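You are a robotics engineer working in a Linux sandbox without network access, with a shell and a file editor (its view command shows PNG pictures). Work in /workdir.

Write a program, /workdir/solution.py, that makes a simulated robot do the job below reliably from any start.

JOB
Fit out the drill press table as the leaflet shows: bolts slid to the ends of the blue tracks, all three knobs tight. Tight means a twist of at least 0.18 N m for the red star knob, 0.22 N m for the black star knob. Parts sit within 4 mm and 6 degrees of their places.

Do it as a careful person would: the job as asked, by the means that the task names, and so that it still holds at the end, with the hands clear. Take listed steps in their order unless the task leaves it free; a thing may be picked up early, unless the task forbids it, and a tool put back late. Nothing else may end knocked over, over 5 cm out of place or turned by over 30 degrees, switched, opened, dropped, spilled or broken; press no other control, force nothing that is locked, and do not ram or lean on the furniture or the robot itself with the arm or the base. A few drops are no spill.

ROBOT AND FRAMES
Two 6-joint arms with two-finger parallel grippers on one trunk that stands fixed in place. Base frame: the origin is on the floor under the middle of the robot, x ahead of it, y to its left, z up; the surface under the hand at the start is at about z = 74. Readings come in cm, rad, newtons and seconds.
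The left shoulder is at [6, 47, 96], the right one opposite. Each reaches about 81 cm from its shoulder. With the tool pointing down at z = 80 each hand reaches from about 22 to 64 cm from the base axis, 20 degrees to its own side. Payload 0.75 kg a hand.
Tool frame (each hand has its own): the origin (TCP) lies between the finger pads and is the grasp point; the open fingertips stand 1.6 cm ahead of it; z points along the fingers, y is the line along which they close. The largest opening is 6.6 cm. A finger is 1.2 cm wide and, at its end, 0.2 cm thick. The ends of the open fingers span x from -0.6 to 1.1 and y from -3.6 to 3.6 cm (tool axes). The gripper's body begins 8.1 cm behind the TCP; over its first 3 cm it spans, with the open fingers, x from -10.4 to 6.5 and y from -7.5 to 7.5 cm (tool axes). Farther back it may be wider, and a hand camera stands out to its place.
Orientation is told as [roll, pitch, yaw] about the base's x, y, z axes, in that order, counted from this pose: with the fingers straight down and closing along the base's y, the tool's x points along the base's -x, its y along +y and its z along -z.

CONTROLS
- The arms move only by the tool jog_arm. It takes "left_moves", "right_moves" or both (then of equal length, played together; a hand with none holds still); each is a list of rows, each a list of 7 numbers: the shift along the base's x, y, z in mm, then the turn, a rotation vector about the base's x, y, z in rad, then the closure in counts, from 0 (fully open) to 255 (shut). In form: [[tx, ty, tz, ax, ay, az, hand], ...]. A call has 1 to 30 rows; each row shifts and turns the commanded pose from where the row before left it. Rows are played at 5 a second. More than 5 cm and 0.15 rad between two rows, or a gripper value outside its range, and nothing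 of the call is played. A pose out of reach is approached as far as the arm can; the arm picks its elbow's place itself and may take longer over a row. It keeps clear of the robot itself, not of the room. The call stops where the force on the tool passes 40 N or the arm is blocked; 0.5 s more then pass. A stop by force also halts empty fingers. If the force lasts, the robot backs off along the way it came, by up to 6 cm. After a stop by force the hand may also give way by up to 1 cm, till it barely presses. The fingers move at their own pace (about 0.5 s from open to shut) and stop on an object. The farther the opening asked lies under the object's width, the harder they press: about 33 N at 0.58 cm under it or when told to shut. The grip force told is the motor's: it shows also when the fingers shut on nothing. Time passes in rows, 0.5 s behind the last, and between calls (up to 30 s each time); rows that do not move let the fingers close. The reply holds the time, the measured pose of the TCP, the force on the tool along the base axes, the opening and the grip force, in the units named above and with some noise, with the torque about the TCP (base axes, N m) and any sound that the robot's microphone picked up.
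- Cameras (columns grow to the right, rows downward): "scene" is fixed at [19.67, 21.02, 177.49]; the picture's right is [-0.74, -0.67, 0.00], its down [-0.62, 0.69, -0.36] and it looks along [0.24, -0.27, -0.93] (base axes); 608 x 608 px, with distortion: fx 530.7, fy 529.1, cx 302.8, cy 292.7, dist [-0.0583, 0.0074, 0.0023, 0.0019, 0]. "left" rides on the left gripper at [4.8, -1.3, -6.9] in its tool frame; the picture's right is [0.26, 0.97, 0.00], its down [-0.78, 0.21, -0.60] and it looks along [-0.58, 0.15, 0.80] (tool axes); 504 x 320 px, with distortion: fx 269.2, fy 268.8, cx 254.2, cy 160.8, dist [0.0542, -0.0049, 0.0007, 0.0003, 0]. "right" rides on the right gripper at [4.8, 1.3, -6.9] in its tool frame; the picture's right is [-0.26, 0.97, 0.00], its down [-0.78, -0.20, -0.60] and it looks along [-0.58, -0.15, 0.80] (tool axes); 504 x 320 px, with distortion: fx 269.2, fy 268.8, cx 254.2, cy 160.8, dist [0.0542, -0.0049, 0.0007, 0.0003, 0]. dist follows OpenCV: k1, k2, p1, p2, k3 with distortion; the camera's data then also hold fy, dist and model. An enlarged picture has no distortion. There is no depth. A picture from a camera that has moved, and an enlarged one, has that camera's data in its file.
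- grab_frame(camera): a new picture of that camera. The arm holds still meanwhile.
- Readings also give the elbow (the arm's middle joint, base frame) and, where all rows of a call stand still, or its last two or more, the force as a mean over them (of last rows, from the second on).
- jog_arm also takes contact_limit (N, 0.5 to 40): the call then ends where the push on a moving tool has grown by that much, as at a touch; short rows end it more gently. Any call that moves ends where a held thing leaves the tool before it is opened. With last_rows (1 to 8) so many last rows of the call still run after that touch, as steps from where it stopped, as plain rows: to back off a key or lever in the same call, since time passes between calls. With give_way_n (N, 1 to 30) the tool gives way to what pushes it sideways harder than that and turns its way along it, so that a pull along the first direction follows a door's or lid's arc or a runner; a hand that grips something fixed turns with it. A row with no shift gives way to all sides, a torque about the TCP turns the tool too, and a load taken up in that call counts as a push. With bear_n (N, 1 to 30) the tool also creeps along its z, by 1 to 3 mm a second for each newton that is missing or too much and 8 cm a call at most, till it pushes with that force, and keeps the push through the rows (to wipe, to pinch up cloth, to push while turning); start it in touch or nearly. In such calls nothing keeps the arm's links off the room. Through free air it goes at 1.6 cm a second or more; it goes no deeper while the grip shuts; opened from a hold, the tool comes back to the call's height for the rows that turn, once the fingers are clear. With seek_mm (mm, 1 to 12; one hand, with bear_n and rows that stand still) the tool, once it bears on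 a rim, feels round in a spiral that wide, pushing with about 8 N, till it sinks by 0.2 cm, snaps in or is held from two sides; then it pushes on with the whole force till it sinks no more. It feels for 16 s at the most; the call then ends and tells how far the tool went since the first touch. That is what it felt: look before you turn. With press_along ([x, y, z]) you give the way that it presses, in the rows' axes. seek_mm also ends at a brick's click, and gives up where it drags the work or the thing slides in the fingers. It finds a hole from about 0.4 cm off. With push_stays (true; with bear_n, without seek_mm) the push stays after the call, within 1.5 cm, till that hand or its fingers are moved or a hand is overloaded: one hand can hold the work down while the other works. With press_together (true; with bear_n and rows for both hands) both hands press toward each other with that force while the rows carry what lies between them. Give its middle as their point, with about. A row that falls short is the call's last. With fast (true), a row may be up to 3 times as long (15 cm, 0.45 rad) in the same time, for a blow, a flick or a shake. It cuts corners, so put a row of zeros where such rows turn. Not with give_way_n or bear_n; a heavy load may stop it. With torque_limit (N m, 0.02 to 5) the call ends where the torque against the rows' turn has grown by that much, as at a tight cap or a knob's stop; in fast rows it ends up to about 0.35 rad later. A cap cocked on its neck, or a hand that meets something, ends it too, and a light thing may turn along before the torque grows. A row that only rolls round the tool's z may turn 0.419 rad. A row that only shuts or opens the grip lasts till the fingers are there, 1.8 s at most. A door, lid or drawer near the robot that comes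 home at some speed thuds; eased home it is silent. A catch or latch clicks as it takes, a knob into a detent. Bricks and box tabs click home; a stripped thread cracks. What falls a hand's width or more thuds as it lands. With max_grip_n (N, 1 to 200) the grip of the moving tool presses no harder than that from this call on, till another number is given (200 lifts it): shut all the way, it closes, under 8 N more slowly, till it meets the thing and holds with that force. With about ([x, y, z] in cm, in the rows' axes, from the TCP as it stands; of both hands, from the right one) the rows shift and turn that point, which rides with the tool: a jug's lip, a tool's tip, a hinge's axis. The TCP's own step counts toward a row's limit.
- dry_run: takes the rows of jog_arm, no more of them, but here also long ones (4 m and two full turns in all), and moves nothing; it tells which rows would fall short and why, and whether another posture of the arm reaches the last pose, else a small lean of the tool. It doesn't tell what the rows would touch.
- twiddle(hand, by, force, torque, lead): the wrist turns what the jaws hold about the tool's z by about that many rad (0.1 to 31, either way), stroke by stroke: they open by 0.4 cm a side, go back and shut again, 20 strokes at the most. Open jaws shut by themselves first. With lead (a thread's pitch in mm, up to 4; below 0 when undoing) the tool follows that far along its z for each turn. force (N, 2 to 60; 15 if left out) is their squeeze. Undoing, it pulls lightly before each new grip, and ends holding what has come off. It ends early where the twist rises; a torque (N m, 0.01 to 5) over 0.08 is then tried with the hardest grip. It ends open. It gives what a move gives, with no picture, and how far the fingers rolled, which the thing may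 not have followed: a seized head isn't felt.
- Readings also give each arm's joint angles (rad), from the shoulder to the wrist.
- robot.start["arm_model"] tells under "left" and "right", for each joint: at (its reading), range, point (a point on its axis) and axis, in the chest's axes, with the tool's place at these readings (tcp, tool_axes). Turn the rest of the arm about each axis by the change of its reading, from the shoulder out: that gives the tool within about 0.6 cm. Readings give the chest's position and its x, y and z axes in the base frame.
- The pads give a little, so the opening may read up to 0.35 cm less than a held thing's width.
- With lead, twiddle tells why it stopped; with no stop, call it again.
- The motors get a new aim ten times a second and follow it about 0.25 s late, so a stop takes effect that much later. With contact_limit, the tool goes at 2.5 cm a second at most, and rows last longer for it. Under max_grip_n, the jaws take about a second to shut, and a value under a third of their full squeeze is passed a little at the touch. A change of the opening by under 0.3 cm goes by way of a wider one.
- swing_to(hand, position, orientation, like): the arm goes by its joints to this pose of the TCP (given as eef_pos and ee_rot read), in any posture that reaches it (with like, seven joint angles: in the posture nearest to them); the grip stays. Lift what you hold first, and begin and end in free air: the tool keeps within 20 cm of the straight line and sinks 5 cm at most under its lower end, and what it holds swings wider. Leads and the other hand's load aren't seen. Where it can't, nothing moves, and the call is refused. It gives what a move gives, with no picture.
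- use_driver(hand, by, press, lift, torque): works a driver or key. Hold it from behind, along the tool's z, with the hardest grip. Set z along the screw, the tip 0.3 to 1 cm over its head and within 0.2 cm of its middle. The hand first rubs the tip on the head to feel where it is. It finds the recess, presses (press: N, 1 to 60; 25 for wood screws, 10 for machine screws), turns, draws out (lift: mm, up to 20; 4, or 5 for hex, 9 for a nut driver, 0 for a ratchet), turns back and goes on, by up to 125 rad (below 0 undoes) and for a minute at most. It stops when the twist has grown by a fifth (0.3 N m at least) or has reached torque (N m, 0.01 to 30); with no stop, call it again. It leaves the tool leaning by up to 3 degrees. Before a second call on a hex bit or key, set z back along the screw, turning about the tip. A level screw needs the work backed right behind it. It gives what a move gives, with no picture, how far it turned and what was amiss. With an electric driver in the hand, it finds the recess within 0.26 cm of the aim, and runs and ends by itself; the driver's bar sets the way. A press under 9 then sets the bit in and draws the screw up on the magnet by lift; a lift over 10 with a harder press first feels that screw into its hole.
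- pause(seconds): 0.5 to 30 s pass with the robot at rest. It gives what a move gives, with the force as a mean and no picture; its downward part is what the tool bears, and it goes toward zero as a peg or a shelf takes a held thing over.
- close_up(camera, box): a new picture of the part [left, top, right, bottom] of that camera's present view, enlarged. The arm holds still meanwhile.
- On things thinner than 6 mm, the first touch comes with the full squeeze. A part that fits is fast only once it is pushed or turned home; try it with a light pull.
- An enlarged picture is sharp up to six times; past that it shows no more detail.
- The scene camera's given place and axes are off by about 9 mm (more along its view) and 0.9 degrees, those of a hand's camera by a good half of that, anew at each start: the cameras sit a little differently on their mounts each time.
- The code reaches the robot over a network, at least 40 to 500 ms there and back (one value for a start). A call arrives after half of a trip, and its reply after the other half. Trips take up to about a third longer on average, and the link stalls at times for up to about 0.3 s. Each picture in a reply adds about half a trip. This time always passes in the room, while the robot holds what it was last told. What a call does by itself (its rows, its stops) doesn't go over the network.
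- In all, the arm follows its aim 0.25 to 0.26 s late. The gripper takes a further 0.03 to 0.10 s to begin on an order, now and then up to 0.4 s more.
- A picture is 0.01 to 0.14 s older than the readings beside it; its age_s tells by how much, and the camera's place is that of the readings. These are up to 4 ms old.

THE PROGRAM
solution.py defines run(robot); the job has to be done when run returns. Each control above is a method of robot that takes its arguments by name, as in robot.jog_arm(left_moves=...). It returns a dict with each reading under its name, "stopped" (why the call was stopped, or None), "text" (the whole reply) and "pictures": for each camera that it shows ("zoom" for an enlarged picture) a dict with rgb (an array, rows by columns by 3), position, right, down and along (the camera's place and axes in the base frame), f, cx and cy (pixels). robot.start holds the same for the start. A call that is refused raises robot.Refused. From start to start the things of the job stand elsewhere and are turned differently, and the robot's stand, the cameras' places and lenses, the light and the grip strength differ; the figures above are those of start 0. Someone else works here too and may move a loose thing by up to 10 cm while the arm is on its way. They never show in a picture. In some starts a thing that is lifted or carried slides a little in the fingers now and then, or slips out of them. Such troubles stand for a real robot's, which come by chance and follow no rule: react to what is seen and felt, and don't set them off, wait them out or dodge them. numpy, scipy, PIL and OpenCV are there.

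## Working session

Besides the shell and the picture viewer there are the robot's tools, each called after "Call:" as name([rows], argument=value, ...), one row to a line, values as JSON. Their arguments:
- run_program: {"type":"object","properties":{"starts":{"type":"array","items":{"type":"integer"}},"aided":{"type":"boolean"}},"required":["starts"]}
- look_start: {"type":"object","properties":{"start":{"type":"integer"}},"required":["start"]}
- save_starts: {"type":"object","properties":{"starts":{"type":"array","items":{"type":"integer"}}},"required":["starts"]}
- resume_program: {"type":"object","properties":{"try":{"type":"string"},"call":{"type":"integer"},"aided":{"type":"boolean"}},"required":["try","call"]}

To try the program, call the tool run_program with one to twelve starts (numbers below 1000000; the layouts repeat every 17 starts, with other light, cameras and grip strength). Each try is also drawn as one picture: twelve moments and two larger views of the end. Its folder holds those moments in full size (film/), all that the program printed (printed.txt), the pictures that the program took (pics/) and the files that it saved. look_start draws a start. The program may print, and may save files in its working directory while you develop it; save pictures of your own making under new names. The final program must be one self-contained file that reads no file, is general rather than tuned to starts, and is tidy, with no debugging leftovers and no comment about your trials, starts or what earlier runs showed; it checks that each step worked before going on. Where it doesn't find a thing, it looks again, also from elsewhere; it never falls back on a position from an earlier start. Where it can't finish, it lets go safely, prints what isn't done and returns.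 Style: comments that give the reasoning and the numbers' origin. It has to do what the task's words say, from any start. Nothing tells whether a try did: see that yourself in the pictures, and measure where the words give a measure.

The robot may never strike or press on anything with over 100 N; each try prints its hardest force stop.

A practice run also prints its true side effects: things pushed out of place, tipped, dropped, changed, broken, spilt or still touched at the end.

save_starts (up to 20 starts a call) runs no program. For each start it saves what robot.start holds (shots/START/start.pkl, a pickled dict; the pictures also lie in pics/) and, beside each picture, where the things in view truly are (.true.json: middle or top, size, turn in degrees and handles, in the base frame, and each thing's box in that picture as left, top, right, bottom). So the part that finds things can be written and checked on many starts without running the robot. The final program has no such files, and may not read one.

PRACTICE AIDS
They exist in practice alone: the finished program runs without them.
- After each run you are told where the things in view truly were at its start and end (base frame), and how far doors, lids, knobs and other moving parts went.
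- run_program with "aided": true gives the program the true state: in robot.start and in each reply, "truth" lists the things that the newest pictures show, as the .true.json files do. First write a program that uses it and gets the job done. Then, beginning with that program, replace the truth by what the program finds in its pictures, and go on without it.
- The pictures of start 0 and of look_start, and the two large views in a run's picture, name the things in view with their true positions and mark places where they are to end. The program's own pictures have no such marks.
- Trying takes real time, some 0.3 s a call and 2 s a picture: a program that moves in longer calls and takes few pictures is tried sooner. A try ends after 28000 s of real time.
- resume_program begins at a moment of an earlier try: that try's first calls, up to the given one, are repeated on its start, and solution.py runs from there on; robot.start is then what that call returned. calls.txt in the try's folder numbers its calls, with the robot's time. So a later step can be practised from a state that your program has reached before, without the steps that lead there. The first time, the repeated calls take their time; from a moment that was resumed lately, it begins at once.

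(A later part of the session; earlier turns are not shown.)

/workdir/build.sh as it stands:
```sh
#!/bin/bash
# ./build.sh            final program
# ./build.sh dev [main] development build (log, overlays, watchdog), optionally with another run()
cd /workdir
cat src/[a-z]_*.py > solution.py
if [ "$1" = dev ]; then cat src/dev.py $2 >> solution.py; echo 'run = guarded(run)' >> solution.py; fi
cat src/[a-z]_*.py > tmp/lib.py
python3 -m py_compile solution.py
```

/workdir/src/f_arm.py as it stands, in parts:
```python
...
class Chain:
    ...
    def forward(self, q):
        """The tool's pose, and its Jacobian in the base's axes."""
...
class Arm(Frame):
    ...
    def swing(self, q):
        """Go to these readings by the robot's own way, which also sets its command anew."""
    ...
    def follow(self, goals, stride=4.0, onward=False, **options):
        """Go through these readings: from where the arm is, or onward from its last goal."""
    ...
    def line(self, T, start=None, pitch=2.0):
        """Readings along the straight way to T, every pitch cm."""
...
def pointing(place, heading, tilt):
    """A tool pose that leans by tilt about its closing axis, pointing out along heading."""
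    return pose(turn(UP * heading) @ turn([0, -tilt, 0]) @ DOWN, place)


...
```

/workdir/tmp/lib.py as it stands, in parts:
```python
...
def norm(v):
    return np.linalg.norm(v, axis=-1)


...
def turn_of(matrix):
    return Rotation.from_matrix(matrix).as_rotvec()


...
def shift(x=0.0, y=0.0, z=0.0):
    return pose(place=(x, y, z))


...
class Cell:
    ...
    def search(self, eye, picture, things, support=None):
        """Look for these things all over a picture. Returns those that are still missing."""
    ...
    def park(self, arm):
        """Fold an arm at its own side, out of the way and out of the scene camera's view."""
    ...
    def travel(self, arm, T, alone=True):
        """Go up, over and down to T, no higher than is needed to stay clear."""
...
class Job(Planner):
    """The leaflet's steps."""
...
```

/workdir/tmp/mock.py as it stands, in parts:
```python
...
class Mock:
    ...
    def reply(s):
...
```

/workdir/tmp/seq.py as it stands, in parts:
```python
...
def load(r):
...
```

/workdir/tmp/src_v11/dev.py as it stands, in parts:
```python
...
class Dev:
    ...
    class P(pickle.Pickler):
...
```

Call:
run_program(starts=[1,2,3,5])

```text
start 1: the program ran to its end; ended at 381 s after 163 calls; force stops 0; side effects: none; picture: runs/014_start1/film.png
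truly, at the start (base frame, cm): drill press table middle [45.1, 10.4, 75.2], turned 169.0 degrees; square insert middle [53.1, 28.5, 74.7], turned 107.0 degrees; cherry fence middle [38.7, 37.9, 76.8], turned -86.0 degrees; stop block middle [54.7, 37.3, 75.9], turned 148.0 degrees; track bolt middle [48.4, -19.2, 77.2], turned -88.0 degrees; wide washer middle [48.8, -29.2, 76.3], turned -88.0 degrees; track bolt middle [48.6, -24.2, 77.2], turned -88.0 degrees; wide washer middle [48.9, -34.2, 76.3], turned -88.0 degrees; red star knob middle [61.7, -34.3, 75.1], turned 94.0 degrees; black star knob middle [29.5, -15.7, 75.1], turned -152.0 degrees; black star knob middle [37.6, -17.5, 75.1], turned -134.0 degrees; hardware board middle [48.7, -26.7, 75.1], turned -88.0 degrees
truly, at the end (base frame, cm): drill press table middle [45.1, 10.4, 75.2], turned 169.0 degrees; square insert middle [53.1, 28.5, 74.7], turned 107.0 degrees; cherry fence middle [38.7, 37.9, 76.8], turned -86.0 degrees; stop block middle [54.7, 37.3, 75.9], turned 148.0 degrees; track bolt middle [48.4, -19.2, 77.2], turned -88.0 degrees; wide washer middle [48.8, -29.2, 76.3], turned -88.0 degrees; track bolt middle [48.6, -24.2, 77.2], turned -88.0 degrees; wide washer middle [48.9, -34.2, 76.3], turned -88.0 degrees; red star knob middle [61.7, -34.3, 75.1], turned 94.0 degrees; black star knob middle [29.5, -15.7, 75.1], turned -152.0 degrees; black star knob middle [37.6, -17.5, 75.1], turned -134.0 degrees; hardware board middle [48.7, -26.7, 75.1], turned -88.0 degrees; oak tool handle middle [49.5, -85.6, 80.5], turned -90.0 degrees; fence leaflet middle [77.8, 0.0, 87.3], turned -90.0 degrees; maple tool handle middle [49.5, -91.2, 80.5], turned -90.0 degrees
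end; pictures 0 cpu 15 real 165

start 2: the program ran to its end; ended at 395 s after 164 calls; force stops 0; side effects: none; picture: runs/014_start2/film.png
truly, at the start (base frame, cm): drill press table middle [49.2, 22.6, 75.2], turned 100.0 degrees; square insert middle [60.9, 50.2, 74.7], turned 161.0 degrees; cherry fence middle [40.9, 59.8, 76.8], turned -109.0 degrees; stop block middle [30.0, 32.7, 75.9], turned 53.0 degrees; track bolt middle [42.4, -3.6, 77.2], turned -110.0 degrees; wide washer middle [39.0, -13.0, 76.3], turned -110.0 degrees; track bolt middle [40.7, -8.3, 77.2], turned -110.0 degrees; wide washer middle [37.3, -17.7, 76.3], turned -110.0 degrees; red star knob middle [26.6, -28.7, 75.1], turned -161.0 degrees; black star knob middle [33.3, 6.1, 75.1], turned -82.0 degrees; black star knob middle [53.9, -6.4, 75.1], turned 71.0 degrees; hardware board middle [39.8, -10.7, 75.1], turned -110.0 degrees
truly, at the end (base frame, cm): drill press table middle [49.2, 22.6, 75.2], turned 100.0 degrees; square insert middle [60.9, 50.2, 74.7], turned 161.0 degrees; cherry fence middle [40.9, 59.8, 76.8], turned -109.0 degrees; stop block middle [30.0, 32.7, 75.9], turned 53.0 degrees; track bolt middle [42.4, -3.6, 77.2], turned -110.0 degrees; wide washer middle [39.0, -13.0, 76.3], turned -110.0 degrees; track bolt middle [40.7, -8.3, 77.2], turned -110.0 degrees; wide washer middle [37.3, -17.7, 76.3], turned -110.0 degrees; red star knob middle [26.6, -28.7, 75.1], turned -161.0 degrees; black star knob middle [33.3, 6.1, 75.1], turned -82.0 degrees; black star knob middle [53.9, -6.4, 75.1], turned 71.0 degrees; hardware board middle [39.8, -10.7, 75.1], turned -110.0 degrees; oak tool handle middle [44.5, -70.6, 80.5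], turned -90.0 degrees; maple tool handle middle [44.5, -76.2, 80.5], turned -90.0 degrees; fence leaflet middle [76.5, 7.3, 87.3], turned -90.0 degrees; ebony tool handle middle [44.5, -81.8, 80.5], turned -90.0 degrees
end; pictures 0 cpu 15 real 178

start 3: the program ran to its end; ended at 399 s after 162 calls; force stops 0; side effects: none; picture: runs/014_start3/film.png
truly, at the start (base frame, cm): drill press table middle [47.8, 10.3, 75.2], turned -109.0 degrees; square insert middle [36.5, 49.5, 74.7], turned 48.0 degrees; cherry fence middle [54.6, 34.8, 76.8], turned -165.0 degrees; stop block middle [51.7, 47.0, 75.9], turned 110.0 degrees; track bolt middle [52.5, -10.5, 77.2], turned -90.0 degrees; wide washer middle [52.5, -20.5, 76.3], turned -90.0 degrees; track bolt middle [52.5, -15.5, 77.2], turned -90.0 degrees; wide washer middle [52.5, -25.5, 76.3], turned -90.0 degrees; red star knob middle [43.5, -28.8, 75.1], turned -26.0 degrees; black star knob middle [69.5, -23.9, 75.1], turned 111.0 degrees; black star knob middle [31.0, -17.9, 75.1], turned -41.0 degrees; hardware board middle [52.5, -18.0, 75.1], turned -90.0 degrees
truly, at the end (base frame, cm): drill press table middle [47.8, 10.3, 75.2], turned -109.0 degrees; square insert middle [36.5, 49.5, 74.7], turned 48.0 degrees; cherry fence middle [54.6, 34.8, 76.8], turned -165.0 degrees; stop block middle [51.7, 47.0, 75.9], turned 110.0 degrees; track bolt middle [52.5, -10.5, 77.2], turned -90.0 degrees; wide washer middle [52.5, -20.5, 76.3], turned -90.0 degrees; track bolt middle [52.5, -15.5, 77.2], turned -90.0 degrees; wide washer middle [52.5, -25.5, 76.3], turned -90.0 degrees; red star knob middle [43.5, -28.8, 75.1], turned -26.0 degrees; black star knob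 middle [69.5, -23.9, 75.1], turned 111.0 degrees; black star knob middle [31.0, -17.9, 75.1], turned -41.0 degrees; hardware board middle [52.5, -18.0, 75.1], turned -90.0 degrees; fence leaflet middle [80.4, 17.0, 87.3], turned -89.0 degrees
end; pictures 0 cpu 14 real 172

start 5: the program ran to its end; ended at 411 s after 163 calls; force stops 0; side effects: none; picture: runs/014_start5/film.png
truly, at the start (base frame, cm): drill press table middle [55.0, -4.1, 75.2], turned -94.0 degrees; square insert middle [50.4, 34.4, 74.7], turned -140.0 degrees; cherry fence middle [41.4, 18.0, 76.8], turned -8.0 degrees; stop block middle [60.4, 21.7, 75.9], turned -163.0 degrees; track bolt middle [46.6, -23.3, 77.2], turned -90.0 degrees; wide washer middle [46.7, -33.3, 76.3], turned -90.0 degrees; track bolt middle [46.7, -28.3, 77.2], turned -90.0 degrees; wide washer middle [46.7, -38.3, 76.3], turned -90.0 degrees; red star knob middle [36.0, -9.6, 75.1], turned -38.0 degrees; black star knob middle [38.1, -40.7, 75.1], turned 111.0 degrees; black star knob middle [44.9, -44.6, 75.1], turned 6.0 degrees; hardware board middle [46.7, -30.8, 75.1], turned -90.0 degrees
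truly, at the end (base frame, cm): drill press table middle [55.0, -4.1, 75.2], turned -94.0 degrees; square insert middle [50.4, 34.4, 74.7], turned -140.0 degrees; cherry fence middle [41.4, 18.0, 76.8], turned -8.0 degrees; stop block middle [60.4, 21.7, 75.9], turned -163.0 degrees; track bolt middle [46.6, -23.3, 77.2], turned -90.0 degrees; wide washer middle [46.7, -33.3, 76.3], turned -90.0 degrees; track bolt middle [46.7, -28.3, 77.2], turned -90.0 degrees; wide washer middle [46.7, -38.3, 76.3], turned -90.0 degrees; red star knob middle [36.0, -9.6, 75.1], turned -38.0 degrees; black star knob middle [38.1, -40.7, 75.1], turned 111.0 degrees; black star knob middle [44.9, -44.6, 75.1], turned 6.0 degrees; hardware board middle [46.7, -30.8, 75.1], turned -90.0 degrees
end; pictures 0 cpu 15 real 179
```

```bash
cd /workdir; cat > tmp/ilc2.py <<'E'
import pickle,glob,sys,numpy as np
np.set_printoptions(precision=2,suppress=True,linewidth=200)
R=[];P=[];TR=[];H=[]
for d in sorted(glob.glob('runs/%s_start*'%sys.argv[1])):
    for p,row,trim,h in pickle.load(open(d+'/ilc.pkl','rb')): R.append(row);P.append(p);TR.append(trim);H.append(h)
R=np.array(R)*10;P=np.array(P);H=np.array(H)
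names='travel settle1 settle2 glide1 glide2 onward side relax'.split()
for i,n in enumerate(names):
    l=np.hypot(R[:,i,0],R[:,i,1]); rad=R[:,i,0]*np.cos(H)+R[:,i,1]*np.sin(H); tan=-R[:,i,0]*np.sin(H)+R[:,i,1]*np.cos(H)
    print('%8s lat med %.2f p90 %.2f max %.2f | rad %.2f+-%.2f tan %.2f+-%.2f z %.2f+-%.2f max %.2f| rot %.1f mrad'%(n,np.median(l),np.percentile(l,90),l.max(),rad.mean(),rad.std(),tan.mean(),tan.std(),R[:,i,2].mean(),R[:,i,2].std(),abs(R[:,i,2]).max(),100*np.median(np.linalg.norm(R[:,i,3:],axis=1))), [round(float(np.median(l[P==p])),2) for p in range(5)])
print(len(R)); print(np.array(TR).mean(0)*1e3,np.array(TR).std(0)*1e3)
E
python3 tmp/ilc2.py 014
```

```text
  travel lat med 1.97 p90 4.01 max 6.85 | rad -0.25+-2.13 tan -0.78+-1.38 z -3.08+-6.50 max 26.36| rot 6.3 mrad [2.64, 1.86, 1.53, 2.0, 1.97]
 settle1 lat med 1.55 p90 4.15 max 9.54 | rad 0.01+-2.05 tan -0.41+-1.35 z -1.93+-5.95 max 28.86| rot 5.8 mrad [1.92, 1.39, 0.85, 1.31, 1.86]
 settle2 lat med 0.78 p90 3.21 max 5.25 | rad 0.01+-1.43 tan -0.38+-0.88 z -2.31+-5.14 max 24.10| rot 5.0 mrad [0.64, 0.77, 0.79, 0.72, 1.0]
  glide1 lat med 0.84 p90 3.02 max 7.61 | rad 0.08+-1.64 tan -0.37+-0.93 z -2.05+-5.14 max 19.19| rot 10.5 mrad [0.64, 0.8, 0.84, 0.91, 0.94]
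  glide2 lat med 0.89 p90 3.31 max 8.59 | rad 0.11+-1.78 tan -0.42+-0.91 z -2.10+-5.31 max 23.99| rot 10.1 mrad [0.69, 0.87, 0.96, 0.95, 0.95]
  onward lat med 1.67 p90 4.01 max 8.07 | rad 0.32+-2.09 tan -0.97+-1.01 z -2.34+-6.40 max 27.90| rot 6.4 mrad [0.92, 1.81, 1.81, 1.63, 1.68]
    side lat med 1.43 p90 2.55 max 8.55 | rad 0.12+-1.82 tan -0.83+-0.97 z -2.22+-6.14 max 28.61| rot 6.4 mrad [1.35, 1.51, 1.55, 1.37, 1.4]
   relax lat med 1.57 p90 6.27 max 14.42 | rad 0.27+-3.13 tan -1.00+-1.65 z -3.54+-9.36 max 49.81| rot 6.7 mrad [1.39, 1.57, 1.84, 1.41, 1.64]
80
[ 1.56  5.63  0.52 -2.59 -5.3   4.71] [ 9.07 13.69 13.54 12.7  13.15 13.2 ]
```

```bash
cd /workdir; cat > tmp/t.py <<'E'
import pickle,glob,sys,numpy as np
np.set_printoptions(precision=1,suppress=True,linewidth=220)
for d in sorted(glob.glob('runs/014_start*')):
    print(d)
    for p,row,trim,h in pickle.load(open(d+'/ilc.pkl','rb')):
        print(p,'lat',np.hypot(row[:,0],row[:,1])*10,'z',row[:,2]*10,'trim',np.rint(trim*1e3).astype(int))
E
python3 tmp/t.py | cut -c1-170 | head -90; head -20 runs/014_start*/trace.txt
```

```text
runs/014_start1
0 lat [2.  2.4 0.8 1.2 1.4 2.3 1.2 1.2] z [-0.5 -0.1 -0.8 -0.6 -0.   0.1 -0.  -0. ] trim [ 0 -1  3 -1  3  2]
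1 lat [2.4 1.5 1.1 0.5 1.4 1.2 2.2 2.3] z [ 0.4 -0.4  1.1 -1.4 -0.6 -0.2 -0.3 -0.3] trim [ 0  2 -2 -1  3  3]
2 lat [2.  0.8 1.8 0.6 1.  2.7 2.5 2. ] z [-0.1  0.8 -0.8  0.6 -0.9 -1.1 -0.  -0.5] trim [ -1   7 -13   1   7   3]
3 lat [1.3 1.3 0.2 0.4 0.4 0.1 1.4 1.8] z [-1.9 -1.  -0.1 -0.4 -0.1  1.   1.3  1.3] trim [ 2  5 -6  1 -3  4]
4 lat [1.8 1.6 1.  0.2 0.7 2.8 1.2 0.8] z [-0.9  0.9 -1.4  0.2  0.3  1.6 -1.9 -1.6] trim [ 1  5 -6 -1  1  5]
0 lat [1.3 1.5 0.6 1.  0.3 0.7 1.4 1.2] z [ 0.9 -1.5 -0.4  1.   0.9  0.2  2.6  2.5] trim [-2  6 -2  4 -1 -3]
1 lat [1.9 1.6 1.5 1.1 0.9 1.9 2.2 1.9] z [ 2.1  1.9 -0.9 -0.8  0.1  0.8  0.5  0.5] trim [-3  6 -6  2  2 -1]
2 lat [2.6 1.6 1.5 1.7 1.2 1.1 1.5 1. ] z [ 1.2  2.3 -2.1 -0.8 -0.4  2.1  0.7 -0.1] trim [ -3   7 -10   5   3  -3]
3 lat [1.6 2.1 0.7 1.3 0.9 0.7 1.2 1.9] z [-0.4 -1.5  1.2  1.1  0.3 -0.7 -3.4 -1.7] trim [ 0  2  2  1 -6  2]
4 lat [1.7 1.4 0.4 1.3 2.4 1.7 1.5 1.5] z [ 1.7  1.3 -2.1  0.2 -4.8  5.4  1.2  0.9] trim [-1  6 -7 -2  0 -1]
0 lat [2.  2.5 0.7 0.8 0.1 0.1 1.2 1.4] z [ 0.4 -0.5 -0.4 -0.  -0.4 -0.3  0.4  0.5] trim [-1  3  0  1 -1  2]
1 lat [1.9 0.6 0.8 1.5 1.7 2.5 1.7 1.6] z [-0.4  1.  -0.7 -0.2  1.   0.3  0.1 -0. ] trim [-3  2  0  5 -3  0]
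2 lat [2.  2.1 0.8 0.2 1.2 1.9 1.6 2. ] z [ 0.6  0.6  0.7 -0.1  0.1  1.7  0.4  1. ] trim [ 0  4 -6  1 -1  3]
3 lat [2.5 1.  1.3 0.3 1.3 2.4 1.5 0.4] z [-3.2  0.2 -0.4 -0.   0.4  0.4  0.3  0.6] trim [ 2  3 -5  6 -3  2]
4 lat [0.8 1.  1.4 1.1 0.9 1.7 0.9 1. ] z [-1.8  1.7 -1.5  0.1 -0.8 -0.5  0.3 -0.8] trim [ 4  3 -6 -2 -1  9]
0 lat [3.9 1.9 0.3 1.  2.1 1.9 1.4 2.5] z [-1.  -1.1 -0.9 -0.6 -0.2  0.   1.1  0.9] trim [ 5  5 -4  2  0  6]
1 lat [0.4 1.1 1.4 0.9 0.9 1.4 1.4 1.5] z [ 3.6  1.9 -0.  -0.7 -0.8 -0.6  0.7  0.5] trim [ 4  2 -4  2  1  5]
2 lat [0.5 1.  0.9 1.  0.7 2.6 2.  2. ] z [ 0.2  1.7 -1.8  0.2 -0.6  0.3  1.7  2. ] trim [ 4  2 -6  1  5  8]
3 lat [3.1 0.7 0.4 0.4 0.7 2.  0.3 1.2] z [-1.2 -0.5  0.9 -0.5 -0.1 -0.2 -3.6 -2.6] trim [ 5  2 -6 -1  2 11]
4 lat [2.1 2.2 1.  0.6 1.2 1.8 0.7 0.8] z [-0.6 -0.9  0.6  1.   1.5 -0.6  0.6  0.5] trim [  7   8 -15  -1   5  10]
runs/014_start2
0 lat [1.5 1.1 0.4 0.3 0.4 0.5 1.1 0.9] z [-1.4 -0.8 -0.4 -0.4  0.1 -0.1  1.9  1.9] trim [0 1 2 1 0 1]
1 lat [1.3 1.3 0.6 0.3 0.8 2.3 1.1 1. ] z [ 0.6  1.2 -0.1 -0.7 -0.4  0.8  0.2  0.2] trim [-1  0  0  1  1  2]
2 lat [0.9 0.8 1.2 0.7 0.5 3.4 1.6 2. ] z [ 0.5  0.4  1.8  0.6  0.4  3.8 -1.3 -0.9] trim [-1  0 -4  2  1  3]
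3 lat [2.3 1.6 0.4 0.4 0.7 1.4 1.3 1.2] z [-6.6 -1.6 -0.3  0.1 -0.1  0.2  0.5 -0.1] trim [ 1  4 -8  3  3  3]
4 lat [1.9 0.1 1.  0.5 0.8 1.2 2.1 1.9] z [-2.2 -0.3 -0.1  1.   0.2 -0.5 -1.3 -1.4] trim [  3   6 -10   1   6   7]
0 lat [3.2 3.3 0.4 0.4 0.4 1.9 0.7 0.6] z [-0.2 -2.1  0.4 -0.1  0.   0.3  0.   0. ] trim [ 6  3  1  0  0 13]
1 lat [2.9 2.4 0.3 0.9 0.8 1.6 2.3 2.6] z [ 1.4  1.8 -0.2  0.2 -0.3  0.2  0.6  0.5] trim [ 4  5 -7  1  3  9]
2 lat [1.6 0.2 0.8 1.2 0.7 1.5 0.7 0.6] z [1.  0.3 0.3 1.4 0.6 0.  0.8 0.8] trim [ 4  3 -4  3  2 10]
3 lat [1.  2.3 0.3 0.9 1.  0.5 2.2 1.6] z [-3.9  0.9  0.1  1.3 -0.1 -0.2 -3.4 -3.9] trim [  5  11 -23  -2  13  11]
4 lat [2.3 2.7 0.5 0.3 0.7 1.  1.  1. ] z [-2.7 -1.  -0.5  0.1 -0.3 -0.4 -1.5 -0.6] trim [ 6  1  1 -2 -4 12]
0 lat [3.  1.9 0.5 0.3 1.  0.8 1.6 1.4] z [-0.5 -1.7  0.5  0.3  0.6 -0.   1.   1. ] trim [ 9 10 -8  0  1 16]
1 lat [2.2 1.8 0.4 0.6 1.  3.  2.3 2.5] z [ 1.7  2.3  0.1 -0.9 -0.   0.6 -0.1 -0.4] trim [  6   8 -12   1   5  11]
2 lat [1.9 0.9 0.  1.1 0.8 1.4 1.4 1.5] z [0.4 0.8 0.2 0.9 0.8 0.8 0.5 0.5] trim [  6   8 -15   5   7  14]
3 lat [1.1 0.4 0.2 1.1 2.  1.9 2.4 2.3] z [-3.9 -0.6  0.4  0.8 -0.6  0.2 -3.3 -3.4] trim [  8   7 -11  -1   3  15]
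4 lat [1.6 1.6 0.1 0.7 0.4 1.  1.5 1.5] z [-1.3  1.3  0.1 -0.9 -0.8  0.5 -0.5 -0.9] trim [ 11   7 -14  -2   6  12]
0 lat [2.  1.2 0.2 0.5 0.7 1.2 1.5 4.1] z [-2.1 -2.3 -0.6 -0.7  0.2 -6.  -3.4 -4.2] trim [ 11  10 -10   2  -3  18]
1 lat [0.6 0.8 0.3 0.8 0.7 1.8 1.1 1.6] z [-5.7 -6.2 -0.5 -0.4 -0.9 -0.8  0.4  0.3] trim [ 11  27 -19   1   0  19]
2 lat [0.2 0.4 0.5 1.9 1.  2.  1.3 1.1] z [2.3 1.2 0.7 3.3 1.6 2.9 1.  0.7] trim [ 13  21 -12  -5  -5  21]
3 lat [4.  1.7 0.8 1.1 1.1 2.2 1.9 2.5] z [-3.8  2.  -1.   0.2 -0.1 -0.4 -3.5 -1.6] trim [ 13  -1  30  -4 -35  15]
4 lat [3.2 4.2 1.2 1.  0.8 1.9 1.8 1.9] z [-2.6 -1.5  0.9  0.3  1.3  0.4 -1.5 -1.8] trim [ 13  13   6  -1 -29  16]
runs/014_start3
0 lat [2.1 0.4 0.8 0.4 0.7 0.3 1.6 1.6] z [-3.  -1.7  0.3  0.4  0.4  0.3  3.8  3.1] trim [ 2  4 -1 -4  0  5]
1 lat [1.6 0.7 0.4 0.1 0.8 0.2 0.9 1. ] z [ 1.6  2.9 -0.4 -0.4 -0.1 -0.6 -0.4 -1.1] trim [-1 -2  1  0  0 -2]
2 lat [0.5 1.  0.4 0.2 0.6 0.7 1.6 2.2] z [-0.4  0.7 -0.1 -0.4  0.1 -0.6  1.9  1.4] trim [-3  0 -5  3  4 -5]
3 lat [1.7 0.7 1.  0.9 0.1 0.7 0.7 0.8] z [-3.2  1.4 -0.4 -0.4 -0.9 -1.6 -1.9 -1.9] trim [-4 -3 -1  6  1 -6]
4 lat [1.6 1.5 0.6 0.5 0.8 0.7 0.4 1.3] z [ 0.3 -2.1 -0.7  1.4  1.6  0.5  0.2 -0.4] trim [-2  0 -1 -1  3 -1]
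0 lat [2.2 1.5 0.4 0.4 0.2 0.7 1.3 1.4] z [ 2.7 -0.8  0.8 -0.5  0.   0.1 -0.3 -0.4] trim [-6 -4  6  2 -2 -9]
1 lat [0.7 0.5 0.2 0.6 0.6 1.8 1.6 1.5] z [-0.1 -0.4  1.1  0.7 -0.2  1.4  3.4  3.3] trim [-6 -2  3  3  0 -6]
2 lat [0.1 0.7 0.4 0.2 1.1 0.5 1.1 1.2] z [-0.1  1.1  0.   0.8  2.5  0.8  2.6  2.4] trim [-7 -5  6  2 -1 -5]
3 lat [0.1 0.7 0.2 0.3 0.5 0.8 0.3 1.2] z [ 0.6  0.1  0.1  0.4 -0.6  0.8 -0.8 -1.7] trim [-8 -5  5  3 -1 -7]
4 lat [4.  2.6 0.7 0.8 0.3 0.7 1.3 1.8] z [ 1.1  0.6 -0.2 -0.9 -0.4 -0.5 -1.4 -2. ] trim [-10  -1  -4   6   1 -13]
0 lat [3.2 3.3 1.1 1.  0.6 0.9 1.7 2. ] z [ 2.1 -1.1 -0.9  0.   0.5  1.5  4.6  4.4] trim [-12  -2   4   2   0 -11]
1 lat [1.8 1.2 0.8 0.8 0.4 0.6 0.8 1.2] z [-0.2  2.  -0.2 -0.3  0.6  0.2  3.1  2.6] trim [-11  -6   5   3   2 -10]
2 lat [1.2 0.6 0.6 0.6 1.3 2.5 1.4 1.3] z [0.  0.6 0.7 0.8 0.8 3.  2.5 2.2] trim [-10 -12  13   2  -3  -8]
3 lat [3.8 2.  0.8 0.6 0.5 0.3 0.5 1.1] z [-1.7 -0.2  1.3 -0.8 -0.8  0.3 -1.2 -1.4] trim [-12  -4  -3   8   5 -15]
4 lat [1.6 1.6 0.9 0.8 1.  0.7 1.  1.3] z [ 1.2  0.5 -0.6 -0.1 -0.3 -1.3 -1.8 -2.2] trim [-12 -12  12   8  -5 -15]
0 lat [4.8 5.1 0.3 0.2 0.7 0.5 0.3 1.1] z [ 3.1 -0.3  0.3  0.9  0.   0.9  4.   3.8] trim [-21  -4   1   2   4 -23]
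1 lat [5.  5.  0.3 0.8 0.8 0.5 0.5 0.5] z [0.7 0.8 0.7 0.6 0.2 0.1 3.3 2.8] trim [-14 -13  13   2   3 -14]
2 lat [1.3 0.5 0.4 0.1 0.6 0.7 1.3 1.7] z [-1.   0.6 -0.3 -0.5 -0.4 -1.1  2.1  2. ] trim [-16 -14  13   6   1 -15]
3 lat [1.6 0.7 0.6 0.3 1.1 0.8 0.7 1.2] z [-1.8 -0.6  0.3  0.5 -0.3 -0.4 -0.9 -2.5] trim [-17 -15  16  13  -4 -26]
4 lat [3.4 1.9 3.1 4.7 3.8 3.8 4.1 6.9] z [-4.   2.1 -3.7 -5.3 -5.  -5.7 -3.8 -7.2] trim [-15 -33  35  -1 -27 -11]
runs/014_start5
0 lat [3.2 1.  0.8 1.1 0.9 1.  0.3 0.4] z [-1.  -0.5 -0.7 -0.4  0.6  0.6  2.7  2.8] trim [ 2  3 -1 -2  3  1]
1 lat [1.4 0.6 0.8 0.7 0.6 1.7 1.4 1.6] z [1.3 0.4 1.2 0.4 1.  1.9 2.8 2.9] trim [ 0 -2  4  0 -4 -3]
2 lat [1.5 0.1 0.3 0.6 1.4 0.7 0.5 0.5] z [ 2.5  1.5 -0.3  1.1  0.8  1.7  2.2  3.6] trim [ 1 -4  4 -3 -4  2]
3 lat [1.6 1.3 0.7 1.  0.7 2.8 0.7 0.4] z [ 0.6 -0.6  0.7  3.3  3.   5.1 -0.  -0.5] trim [ 0 -5  7 -9 -3  1]
4 lat [2.2 1.8 1.3 1.5 1.2 1.2 1.3 1.9] z [-1.   2.7 -1.7 -0.5 -0.4 -0.9 -0.8 -1.3] trim [-2 -5  2 -3 -3 -1]
0 lat [2.  1.5 1.3 0.2 0.4 1.  0.8 2.2] z [  2.   -3.8  -7.7 -17.  -17.5 -23.6 -23.  -37.8] trim [  5   4  17 -15 -27  12]
1 lat [ 1.6  1.7  5.2  6.3  7.4  6.6  8.6 14.4] z [-23.3 -23.1 -14.4 -13.7 -12.7 -13.3 -12.5 -25.5] trim [ 13  11  35 -32 -35  26]
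2 lat [2.  3.7 5.2 4.4 5.6 5.6 2.  6.2] z [-11.   -4.4  -0.3  -3.7  -1.8  -4.9 -13.1 -17.2] trim [ 17  10  35 -35 -35  24]
3 lat [2.5 6.  4.5 4.9 4.6 5.  5.4 9.8] z [-14.9 -12.2  -7.6  -7.7  -7.7  -7.9  -9.9  -9.3] trim [ 17  35   3 -35 -28  35]
4 lat [5.1 5.2 2.5 2.4 3.  5.7 2.1 3.5] z [-10.   -8.5 -12.  -13.9 -13.3 -15.1 -13.3 -16.3] trim [ 11  35 -10 -35 -11  35]
0 lat [ 3.8  3.9  3.8  3.8  4.1  4.9  5.9 10. ] z [-19.7 -20.  -14.2 -13.3 -12.4 -13.6  -8.5 -17.7] trim [ 24  35  16 -35 -35  35]
1 lat [3.6 4.2 3.4 2.9 2.6 2.4 0.3 1.1] z [ -9.3  -9.3 -11.8 -12.3 -12.4 -13.8  -4.9  -9.1] trim [ -6  35  -3  24 -25 -20]
2 lat [4.2 2.1 3.2 1.5 0.3 1.7 2.5 3.2] z [-11.1  -7.1 -16.  -11.2 -10.4 -16.1 -13.  -15.1] trim [  6  35 -27 -10   0   6]
3 lat [ 4.4  0.7  5.2  7.6  8.6  8.1  6.7 14.4] z [-16.9  -6.4  -8.1  -4.2  -0.6  -5.6  -6.9  -6.6] trim [ 18  18  35 -35 -35  23]
4 lat [1.2 9.5 1.9 2.9 1.7 1.8 2.4 3.3] z [-19.5   8.4 -24.1 -19.2 -24.  -27.9 -28.6 -49.8] trim [ 16 -19  35 -26 -35  -3]
0 lat [3.2 3.3 0.8 2.9 3.4 5.9 1.7 5.5] z [-26.4 -28.9 -15.2 -16.7 -17.6 -18.3 -12.4 -25.9] trim [ 10  35   1 -16 -35  17]
1 lat [4.8 1.9 2.9 1.9 1.3 1.9 2.4 3.6] z [-11.9 -11.4 -10.9 -10.9 -10.9  -9.4 -10.5 -11.8] trim [ 21  35   8 -35 -35  35]
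2 lat [3.2 2.  3.7 1.9 2.6 6.  4.5 7. ] z [ -8.   -5.6 -15.  -14.1 -15.4 -20.7 -21.  -27.7] trim [  4  35 -35   2   9   4]
3 lat [6.5 4.2 3.7 3.9 3.3 3.4 3.4 6.8] z [-22.1 -19.6 -13.7 -13.9 -12.3 -13.1 -13.4 -16.2] trim [ 15  35 -11 -35 -20  35]
4 lat [6.9 5.8 1.8 4.  3.7 3.9 3.1 6.7] z [-14.7 -12.8  -2.8   2.    1.4  -2.4  -2.2  -1.8] trim [ -9  31  26  34 -35  13]head: cannot open 'runs/014_start*/trace.txt' for reading: No such file or directory
```

```bash
cd /workdir; cat tmp/seq.py; ls runs/014_start5; cat > tmp/t.py <<'E'
import pickle,sys,numpy as np
np.set_printoptions(precision=2,suppress=True,linewidth=220)
sys.path.insert(0,'tmp')
from lib import *
L=pickle.load(open('runs/%s/log.pkl'%sys.argv[1],'rb'))
side=sys.argv[2]; P=None
for i,(n,kw,d) in enumerate(L):
    if n=='swing_to' and kw['hand']==side: P=np.array(kw['position'])
    if n=='jog_arm' and side+'_moves' in kw and P is not None:
        r=np.array(kw[side+'_moves']); P=P+r[:,:3].sum(0)/10
        if int(sys.argv[3])<=i<=int(sys.argv[4]): print(i,len(r),'cmd',P,'cmd-read',P-d[side+'_eef_pos'],'F',d[side+'_force'],np.array(d[side+'_joint angles']),d['stopped'])
E
python3 tmp/t.py 014_start5 left 35 60;python3 tmp/t.py 014_start5 right 35 60
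```

```text
"""per-arm command sequences: list of calls with row poses, reading q -> cached"""
import sys,glob,pickle; sys.path.insert(0,'/workdir/tmp')
from lib import *
def load(r):
    L=pickle.load(open(r+'/log.pkl','rb')); s=L[0][2]; ch=pose(squared(s['chest axes']),s['chest position']); out={}
    for k in ('left','right'):
        c=Chain(s['arm_model'][k],ch); T=None; S=[]
        for i,(n,kw,d) in enumerate(L):
            if n=='swing_to' and kw['hand']==k:
                T=pose(Rotation.from_euler('xyz',kw['orientation']).as_matrix()@DOWN,kw['position']); rows=None
            elif n=='jog_arm' and k+'_moves' in kw and T is not None:
                rows=[]
                for w in kw[k+'_moves']: T=pose(turn(w[3:6])@T[:3,:3],T[:3,3]+np.array(w[:3])/10); rows.append(T)
            else: continue
            if d['stopped']: T=None; S.append(None); continue
            R=pose(Rotation.from_euler('xyz',d[k+'_ee_rot']).as_matrix()@DOWN,d[k+'_eef_pos'])
            S.append(dict(i=i,rows=rows,T=T,R=R,q=c.inverse(R),j=np.array(d[k+'_joint angles'])[JOINTS],c=c.inverse(T),kw={a:b for a,b in kw.items() if 'moves' not in a},t=d['t']))
        out[k]=(c,S)
    return out
if __name__=='__main__':
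    np.set_printoptions(linewidth=200, precision=1, suppress=True)
    c,S=load(sys.argv[1])[sys.argv[2]]
    for a,b in zip(S,S[1:]):
        if a and b and int(sys.argv[3])<=b['i']<int(sys.argv[4]):
            print(b['i'],len(b['rows'] or []),'dc',np.rint((b['c']-a['c'])*1e3).astype(int),'dq',np.rint((b['q']-a['q'])*1e3).astype(int),'lag',np.rint((b['c']-b['q'])*1e3).astype(int))
calls.txt
film
film.png
ilc.pkl
log.pkl
pics
printed.txt
solution.py
35 14 cmd [ 58.61 -23.43  90.93] cmd-read [ 0.45 -0.12  2.83] F [18.3, 9.2, -4.6] [ 0.44  0.65  0.    1.24 -0.04  0.96  0.13] None
36 10 cmd [ 58.44 -23.31  85.37] cmd-read [ 0.23 -0.01  0.74] F [6.1, 2.3, 5.6] [ 0.44  0.7   0.    1.27 -0.04  0.89  0.13] None
37 10 cmd [ 58.6  -23.3   85.21] cmd-read [0.13 0.09 0.54] F [3.1, 0.2, 4.0] [ 0.43  0.7   0.    1.26 -0.04  0.89  0.12] None
38 10 cmd [ 58.56 -23.24  84.13] cmd-read [0.05 0.   0.58] F [2.4, 1.7, 6.5] [ 0.44  0.72  0.    1.27 -0.06  0.85  0.14] None
39 11 cmd [ 58.56 -23.24  84.13] cmd-read [0.07 0.05 0.59] F [3.7, 0.8, 5.5] [ 0.44  0.72  0.    1.27 -0.05  0.85  0.13] None
40 3 cmd [ 58.64 -23.41  83.42] cmd-read [ 0.15 -0.15  0.53] F [1.8, 2.1, 6.5] [ 0.44  0.73  0.    1.28 -0.05  0.84  0.13] None
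41 5 cmd [ 59.94 -24.4   83.89] cmd-read [ 0.46 -0.1   1.01] F [-18.9, -8.0, 1.1] [ 0.41  0.74  0.    1.25 -0.03  0.85  0.09] None
42 2 cmd [ 60.08 -24.18  85.04] cmd-read [0.53 0.12 2.11] F [9.3, 4.2, -0.5] [ 0.41  0.74  0.    1.25 -0.03  0.85  0.09] None
43 26 cmd [ 20.42 -13.72  89.25] cmd-read [ 0.04 -0.06  1.45] F [6.7, 13.3, -5.2] [ 1.17  0.18  0.    1.97 -0.01  0.98 -1.04] None
44 9 cmd [ 20.5  -13.77  85.17] cmd-read [ 0.04 -0.05 -0.11] F [1.2, 2.7, 6.1] [ 1.16  0.23  0.    2.    0.01  0.9  -1.06] None
45 9 cmd [ 20.45 -13.89  84.44] cmd-read [-0.06 -0.13 -0.83] F [1.2, 1.9, 5.9] [ 1.15  0.24  0.    2.    0.02  0.91 -1.07] None
46 10 cmd [ 20.36 -13.94  83.1 ] cmd-read [-0.09 -0.08 -2.1 ] F [1.8, -0.1, 5.3] [ 1.15  0.23  0.    2.01  0.03  0.91 -1.09] None
47 10 cmd [ 20.36 -13.94  83.1 ] cmd-read [-0.1  -0.06 -2.15] F [1.8, 2.2, 6.2] [ 1.15  0.23  0.    2.01  0.02  0.91 -1.09] None
48 6 cmd [ 20.37 -13.95  82.41] cmd-read [-0.15 -0.02 -2.76] F [1.1, 2.3, 5.6] [ 1.14  0.24  0.    2.01  0.04  0.91 -1.11] None
49 9 cmd [ 22.23 -13.12  82.75] cmd-read [ 0.26  0.35 -2.36] F [-5.2, -10.0, 2.6] [ 1.11  0.27  0.    1.96  0.04  0.93 -1.13] None
50 2 cmd [ 22.17 -13.24  85.39] cmd-read [ 0.25  0.47 -1.2 ] F [-0.3, -0.3, -9.8] [ 1.09  0.25  0.    1.93  0.07  1.01 -1.16] None
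51 13 cmd [ 45.42 -18.2   88.  ] cmd-read [ 0.34 -0.1  -2.33] F [-16.1, -10.9, -1.8] [ 0.63  0.53  0.    1.32  0.01  1.31 -1.57] None
52 12 cmd [ 45.   -18.21  84.49] cmd-read [-0.17  0.13 -2.72] F [2.5, 2.0, 6.0] [ 0.62  0.57  0.    1.37  0.02  1.24 -1.58] None
53 9 cmd [ 44.48 -18.38  83.37] cmd-read [-0.07  0.05 -2.57] F [2.3, 0.9, 5.1] [ 0.64  0.58  0.    1.4   0.    1.21 -1.57] None
54 10 cmd [ 44.46 -18.43  82.3 ] cmd-read [-0.06  0.17 -2.57] F [2.3, 0.8, 6.2] [ 0.64  0.59  0.    1.42 -0.01  1.18 -1.56] None
55 10 cmd [ 44.46 -18.43  82.3 ] cmd-read [ 0.06  0.18 -2.47] F [1.3, 0.2, 4.6] [ 0.64  0.59  0.    1.43 -0.01  1.18 -1.56] None
56 6 cmd [ 44.51 -18.55  81.61] cmd-read [ 0.05  0.01 -2.52] F [2.8, 2.0, 5.6] [ 0.64  0.6   0.    1.43  0.    1.16 -1.57] None
57 9 cmd [ 45.75 -19.55  81.6 ] cmd-read [ 0.24  0.09 -2.45] F [-8.1, -4.2, 3.0] [ 0.61  0.61  0.    1.41 -0.    1.18 -1.6 ] None
58 2 cmd [ 45.4  -19.64  83.9 ] cmd-read [ 0.31  0.31 -1.44] F [-9.2, -5.8, -3.9] [ 0.61  0.61  0.    1.36 -0.    1.27 -1.6 ] None
59 14 cmd [ 55.04 -17.39  87.13] cmd-read [ 0.11 -0.12 -1.97] F [-27.4, -15.9, -3.5] [ 0.54  0.91  0.    0.68  0.01  1.56 -0.52] None
60 10 cmd [ 54.69 -17.36  83.59] cmd-read [ 0.09  0.1  -1.75] F [12.0, 6.6, 3.1] [ 0.54  0.93  0.    0.78  0.02  1.46 -0.53] None
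```

View /workdir/runs/014_start5/film.png

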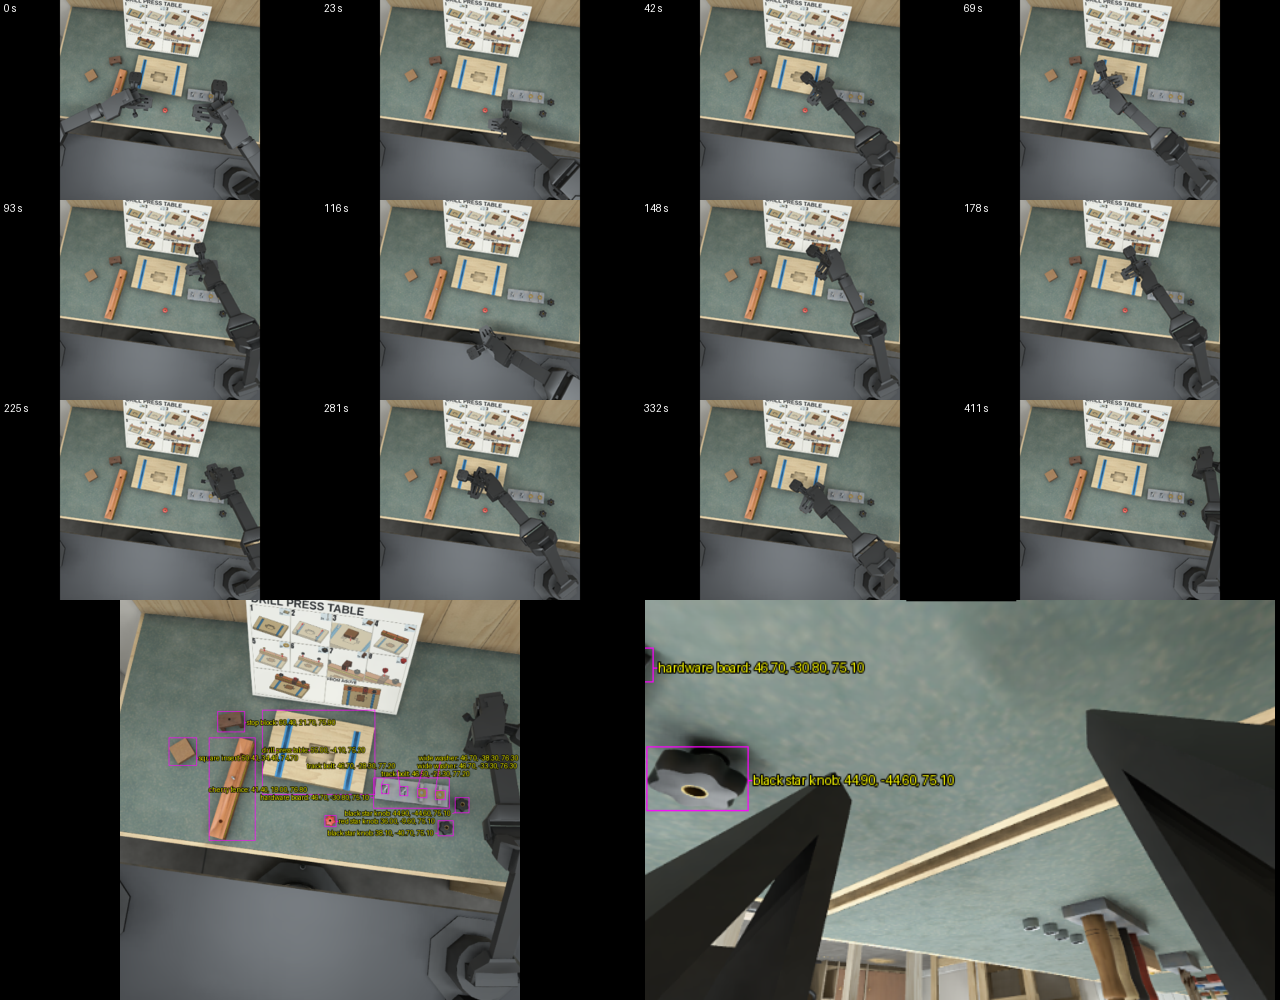

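```bash
cd /workdir; sed -n 44,48p runs/014_start5/calls.txt | cut -c1-300; cat > src/exp15.py <<'E'
def run(robot):
    job = Job(robot)
    for a in job.arms: job.park(a)
    arm = job.arms[1]
    T = pointing((36, -20, 92), 0.7, 0)
    job.travel(arm, T)
    t = arm.reply['t']; arm.swing(arm.command); print('swing took', arm.reply['t'] - t, arm.reply['text'][-300:])
    first = True
    for y in (-8, -25):
      for x in (21, 24, 27, 30):
        out = []
        for h in (-0.6, 0.2, 1.0, 1.8, 2.6):
            rows = []; A = arm.chain.forward(arm.command)[0]
            for z in (95, 90, 88, 86, 84, 82, 80, 78, 76):
                B = pointing((x, y, z), h, 0); rows.append([*(10 * (B[:3, 3] - A[:3, 3])).tolist(), *turn_of(B[:3, :3] @ A[:3, :3].T).tolist(), 0]); A = B
            r = robot.r.dry_run(right_moves=rows)
            if first: print({k: v for k, v in r.items() if not k.startswith(('left', 'right'))}); first = False
            import re
            m = re.search(r'[Rr]ows? (\d+)', r['text']); out.append(m and (95, 90, 88, 86, 84, 82, 80, 78, 76)[int(m.group(1)) - 1])
        print(x, y, out)
    T = pointing((20.4, -13.8, 90), 2.2, 0)
    job.travel(arm, T); print(arm.reply['text'][-400:])
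    arm.follow(arm.line(shift(z=-7) @ T)); print({k: v for k, v in arm.reply.items() if not k.startswith(('left', 'right', 'pictures'))})
E
./build.sh dev src/exp15.py
```

```text
44 111.5 s jog_arm
45 113.6 s jog_arm
46 115.9 s jog_arm
47 118.7 s jog_arm
48 120.5 s jog_arm
```

Call:
run_program(starts=[5], aided=true)

```text
start 5: the program ran to its end; ended at 27 s after 46 calls; force stops 0; side effects: none; picture: runs/015_start5/film.png
truly, at the start (base frame, cm): drill press table middle [55.0, -4.1, 75.2], turned -94.0 degrees; square insert middle [50.4, 34.4, 74.7], turned -140.0 degrees; cherry fence middle [41.4, 18.0, 76.8], turned -8.0 degrees; stop block middle [60.4, 21.7, 75.9], turned -163.0 degrees; track bolt middle [46.6, -23.3, 77.2], turned -90.0 degrees; wide washer middle [46.7, -33.3, 76.3], turned -90.0 degrees; track bolt middle [46.7, -28.3, 77.2], turned -90.0 degrees; wide washer middle [46.7, -38.3, 76.3], turned -90.0 degrees; red star knob middle [36.0, -9.6, 75.1], turned -38.0 degrees; black star knob middle [38.1, -40.7, 75.1], turned 111.0 degrees; black star knob middle [44.9, -44.6, 75.1], turned 6.0 degrees; hardware board middle [46.7, -30.8, 75.1], turned -90.0 degrees
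truly, at the end (base frame, cm): drill press table middle [55.0, -4.1, 75.2], turned -94.0 degrees; square insert middle [50.4, 34.4, 74.7], turned -140.0 degrees; cherry fence middle [41.4, 18.0, 76.8], turned -8.0 degrees; stop block middle [60.4, 21.7, 75.9], turned -163.0 degrees; track bolt middle [46.6, -23.3, 77.2], turned -90.0 degrees; wide washer middle [46.7, -33.3, 76.3], turned -90.0 degrees; track bolt middle [46.7, -28.3, 77.2], turned -90.0 degrees; wide washer middle [46.7, -38.3, 76.3], turned -90.0 degrees; red star knob middle [36.0, -9.6, 75.1], turned -38.0 degrees; black star knob middle [38.1, -40.7, 75.1], turned 111.0 degrees; black star knob middle [44.9, -44.6, 75.1], turned 6.0 degrees; hardware board middle [46.7, -30.8, 75.1], turned -90.0 degrees
0\nleft_joint angles: [-0.899, -0.288, 0.0, 2.098, -0.002, 1.354, 0.002]\nleft_elbow: [4.25, 44.92, 126.53]\nright_eef_pos: [20.39, -13.92, 85.41]\nright_ee_rot: [-0.005, 0.002, 2.206]\nright_force: [1.4, 2.9, 6.2]\nright_torque: [-0.38, 0.18, -0.01]\nright_finger_gap: 6.58\nright_gripper_force: 0.1\nright_joint angles: [1.162, 0.223, 0.0, 2.016, -0.005, 0.901, -1.042]\nright_elbow: [11.02, -35.77, 123.79]\nright hand out of reach, approached as far as the arm can: row 4 (row 4: the arm would meet the robot's body; short by 0.5 cm and 0.0 rad)\nright joints allow a turn about the tool's z of: [4.014, -1.92]\nchest position: [0.0, -0.02, 96.0]\nchest axes: [[1.0, 0.0, 0.0], [0.0, 1.0, 0.0], [0.0, 0.0, 1.0]]", 't': 27.0, 'chest position': [0.0, -0.02, 96.0], 'chest axes': [[1.0, 0.0, 0.0], [0.0, 1.0, 0.0], [0.0, 0.0, 1.0]], 'truth': [{'name': 'drill press table', 'centre': [55.0, -4.1, 75.2], 'size': [28.0, 19.0, 2.4], 'yaw': -94.0, 'tilt': 0, 'foot_top_z': [74.0, 76.4]}, {'name': 'square insert',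 'centre': [50.4, 34.4, 74.7], 'size': [5.6, 5.6, 1.4], 'yaw': -140.0, 'tilt': 0, 'foot_top_z': [74.0, 75.4]}, {'name': 'cherry fence', 'centre': [41.4, 18.0, 76.8], 'size': [28.0, 4.0, 5.6], 'yaw': -8.0, 'tilt': 0, 'foot_top_z': [74.0, 79.6]}, {'name': 'stop block', 'centre': [60.4, 21.7, 75.9], 'size': [3.6, 6.4, 3.8], 'yaw': -163.0, 'tilt': 0, 'foot_top_z': [74.0, 77.8]}, {'name': 'track bolt', 'centre': [46.6, -23.3, 77.2], 'size': [1.3, 2.4, 5.4], 'yaw': -90.0, 'tilt': 0, 'foot_top_z': [74.5, 79.9]}, {'name': 'wide washer', 'centre': [46.7, -33.3, 76.3], 'size': [2.4, 2.4, 0.2], 'yaw': -90.0, 'tilt': 0, 'foot_top_z': [76.2, 76.4]}, {'name': 'track bolt', 'centre': [46.7, -28.3, 77.2], 'size': [1.3, 2.4, 5.4], 'yaw': -90.0, 'tilt': 0, 'foot_top_z': [74.5, 79.9]}, {'name': 'wide washer', 'centre': [46.7, -38.3, 76.3], 'size': [2.4, 2.4, 0.2], 'yaw': -90.0, 'tilt': 0, 'foot_top_z': [76.2, 76.4]}, {'name': 'red star knob', 'centre': [36.0, -9.6, 75.1], 'size': [3.0, 2.8, 2.2], 'yaw': -38.0, 'tilt': 0, 'foot_top_z': [74.0, 76.2]}, {'name': 'black star knob', 'centre': [38.1, -40.7, 75.1], 'size': [4.0, 3.7, 2.2], 'yaw': 111.0, 'tilt': 0, 'foot_top_z': [74.0, 76.2]}, {'name': 'black star knob', 'centre': [44.9, -44.6, 75.1], 'size': [4.0, 3.7, 2.2], 'yaw': 6.0, 'tilt': 0, 'foot_top_z': [74.0, 76.2]}, {'name': 'hardware board', 'centre': [46.7, -30.8, 75.1], 'size': [20.0, 6.0, 2.2], 'yaw': -90.0, 'tilt': 0, 'foot_top_z': [74.0, 76.2]}]}
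end; pictures 0 cpu 2 real 17
```

```bash
cd /workdir; cut -c1-600 runs/015_start5/printed.txt | head -30
```

```text
swing took 0.9000000000000004 5, -5.7, 0.7]
right_torque: [-0.16, 0.27, -0.01]
right_finger_gap: 6.58
right_gripper_force: 0.0
right_joint angles: [0.733, 0.241, 0.0, 1.733, 0.002, 1.168, 0.033]
right_elbow: [15.94, -38.48, 123.87]
chest position: [0.0, -0.02, 96.0]
chest axes: [[1.0, 0.0, 0.0], [0.0, 1.0, 0.0], [0.0, 0.0, 1.0]]
{'stopped': None, 'text': "right hand would fall short: row 6, 7, 8, 9 (row 6: the arm would meet the robot's body; short by 1.5 cm and 0.0 rad; no clear posture reaches the last pose from here; it does with the tool turned by [-0.105, 0.506, 0.0] rad about the base axes)", 'truth': [{'name': 'drill press table', 'centre': [55.0, -4.1, 75.2], 'size': [28.0, 19.0, 2.4], 'yaw': -94.0, 'tilt': 0, 'foot_top_z': [74.0, 76.4]}, {'name': 'square insert', 'centre': [50.4, 34.4, 74.7], 'size': [5.6, 5.6, 1.4], 'yaw': -140.0, 'tilt': 0, 'foot_top_z': [74.0, 75.4]}, {'name': 'cherry fence', 'centre': [41
21 -8 [82, 78, 84, 84, 82]
24 -8 [None, None, 78, 78, None]
27 -8 [None, None, None, None, None]
30 -8 [None, None, None, None, None]
21 -25 [82, 78, 84, 84, 82]
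24 -25 [None, None, 78, 78, None]
27 -25 [None, None, None, None, None]
30 -25 [None, None, None, None, None]
, 2.3, -6.3]
right_mean force: [4.8, 9.43, -3.03]
right_torque: [0.46, -0.09, -0.1]
right_finger_gap: 6.58
right_gripper_force: 0.1
right_joint angles: [1.162, 0.134, 0.0, 1.953, -0.003, 1.052, -1.038]
right_elbow: [9.89, -38.05, 125.04]
right joints allow a turn about the tool's z of: [4.014, -1.92]
chest position: [0.0, -0.02, 96.0]
chest axes: [[1.0, 0.0, 0.0], [0.0, 1.0, 0.0], [0.0, 0.0, 1.0]]
{'stopped': None, 'text': "t: 27.0\nleft_eef_pos: [22.08, 67.3, 99.39]\nleft_ee_rot: [0.002, 0.021, 0.903]\nleft_force: [4.2, 4.3, -0.3]\nleft_torque: [-0.06, 0.11, 0.07]\nleft_finger_gap: 6.59\nleft_gripper_force: 0.0\nleft_joint angles: [-0.899, -0.288, 0.0, 2.098, -0.002, 1.354, 0.002]\nleft_elbow: [4.25, 44.92, 126.53]\nright_eef_pos: [20.39, -13.92, 85.41]\nright_ee_rot: [-0.005, 0.002, 2.206]\nright_force: [1.4, 2.9, 6.2]\nright_torque: [-0.38, 0.18, -0.01]\nright_finger_gap: 6.58\nright_gripper_force: 0.1\nright_joint angles: [1.162, 0.223, 0.0, 2.016, -0.005, 0.901, -1.042]\nright_elbo
end; pictures 0 cpu 2 real 17
```

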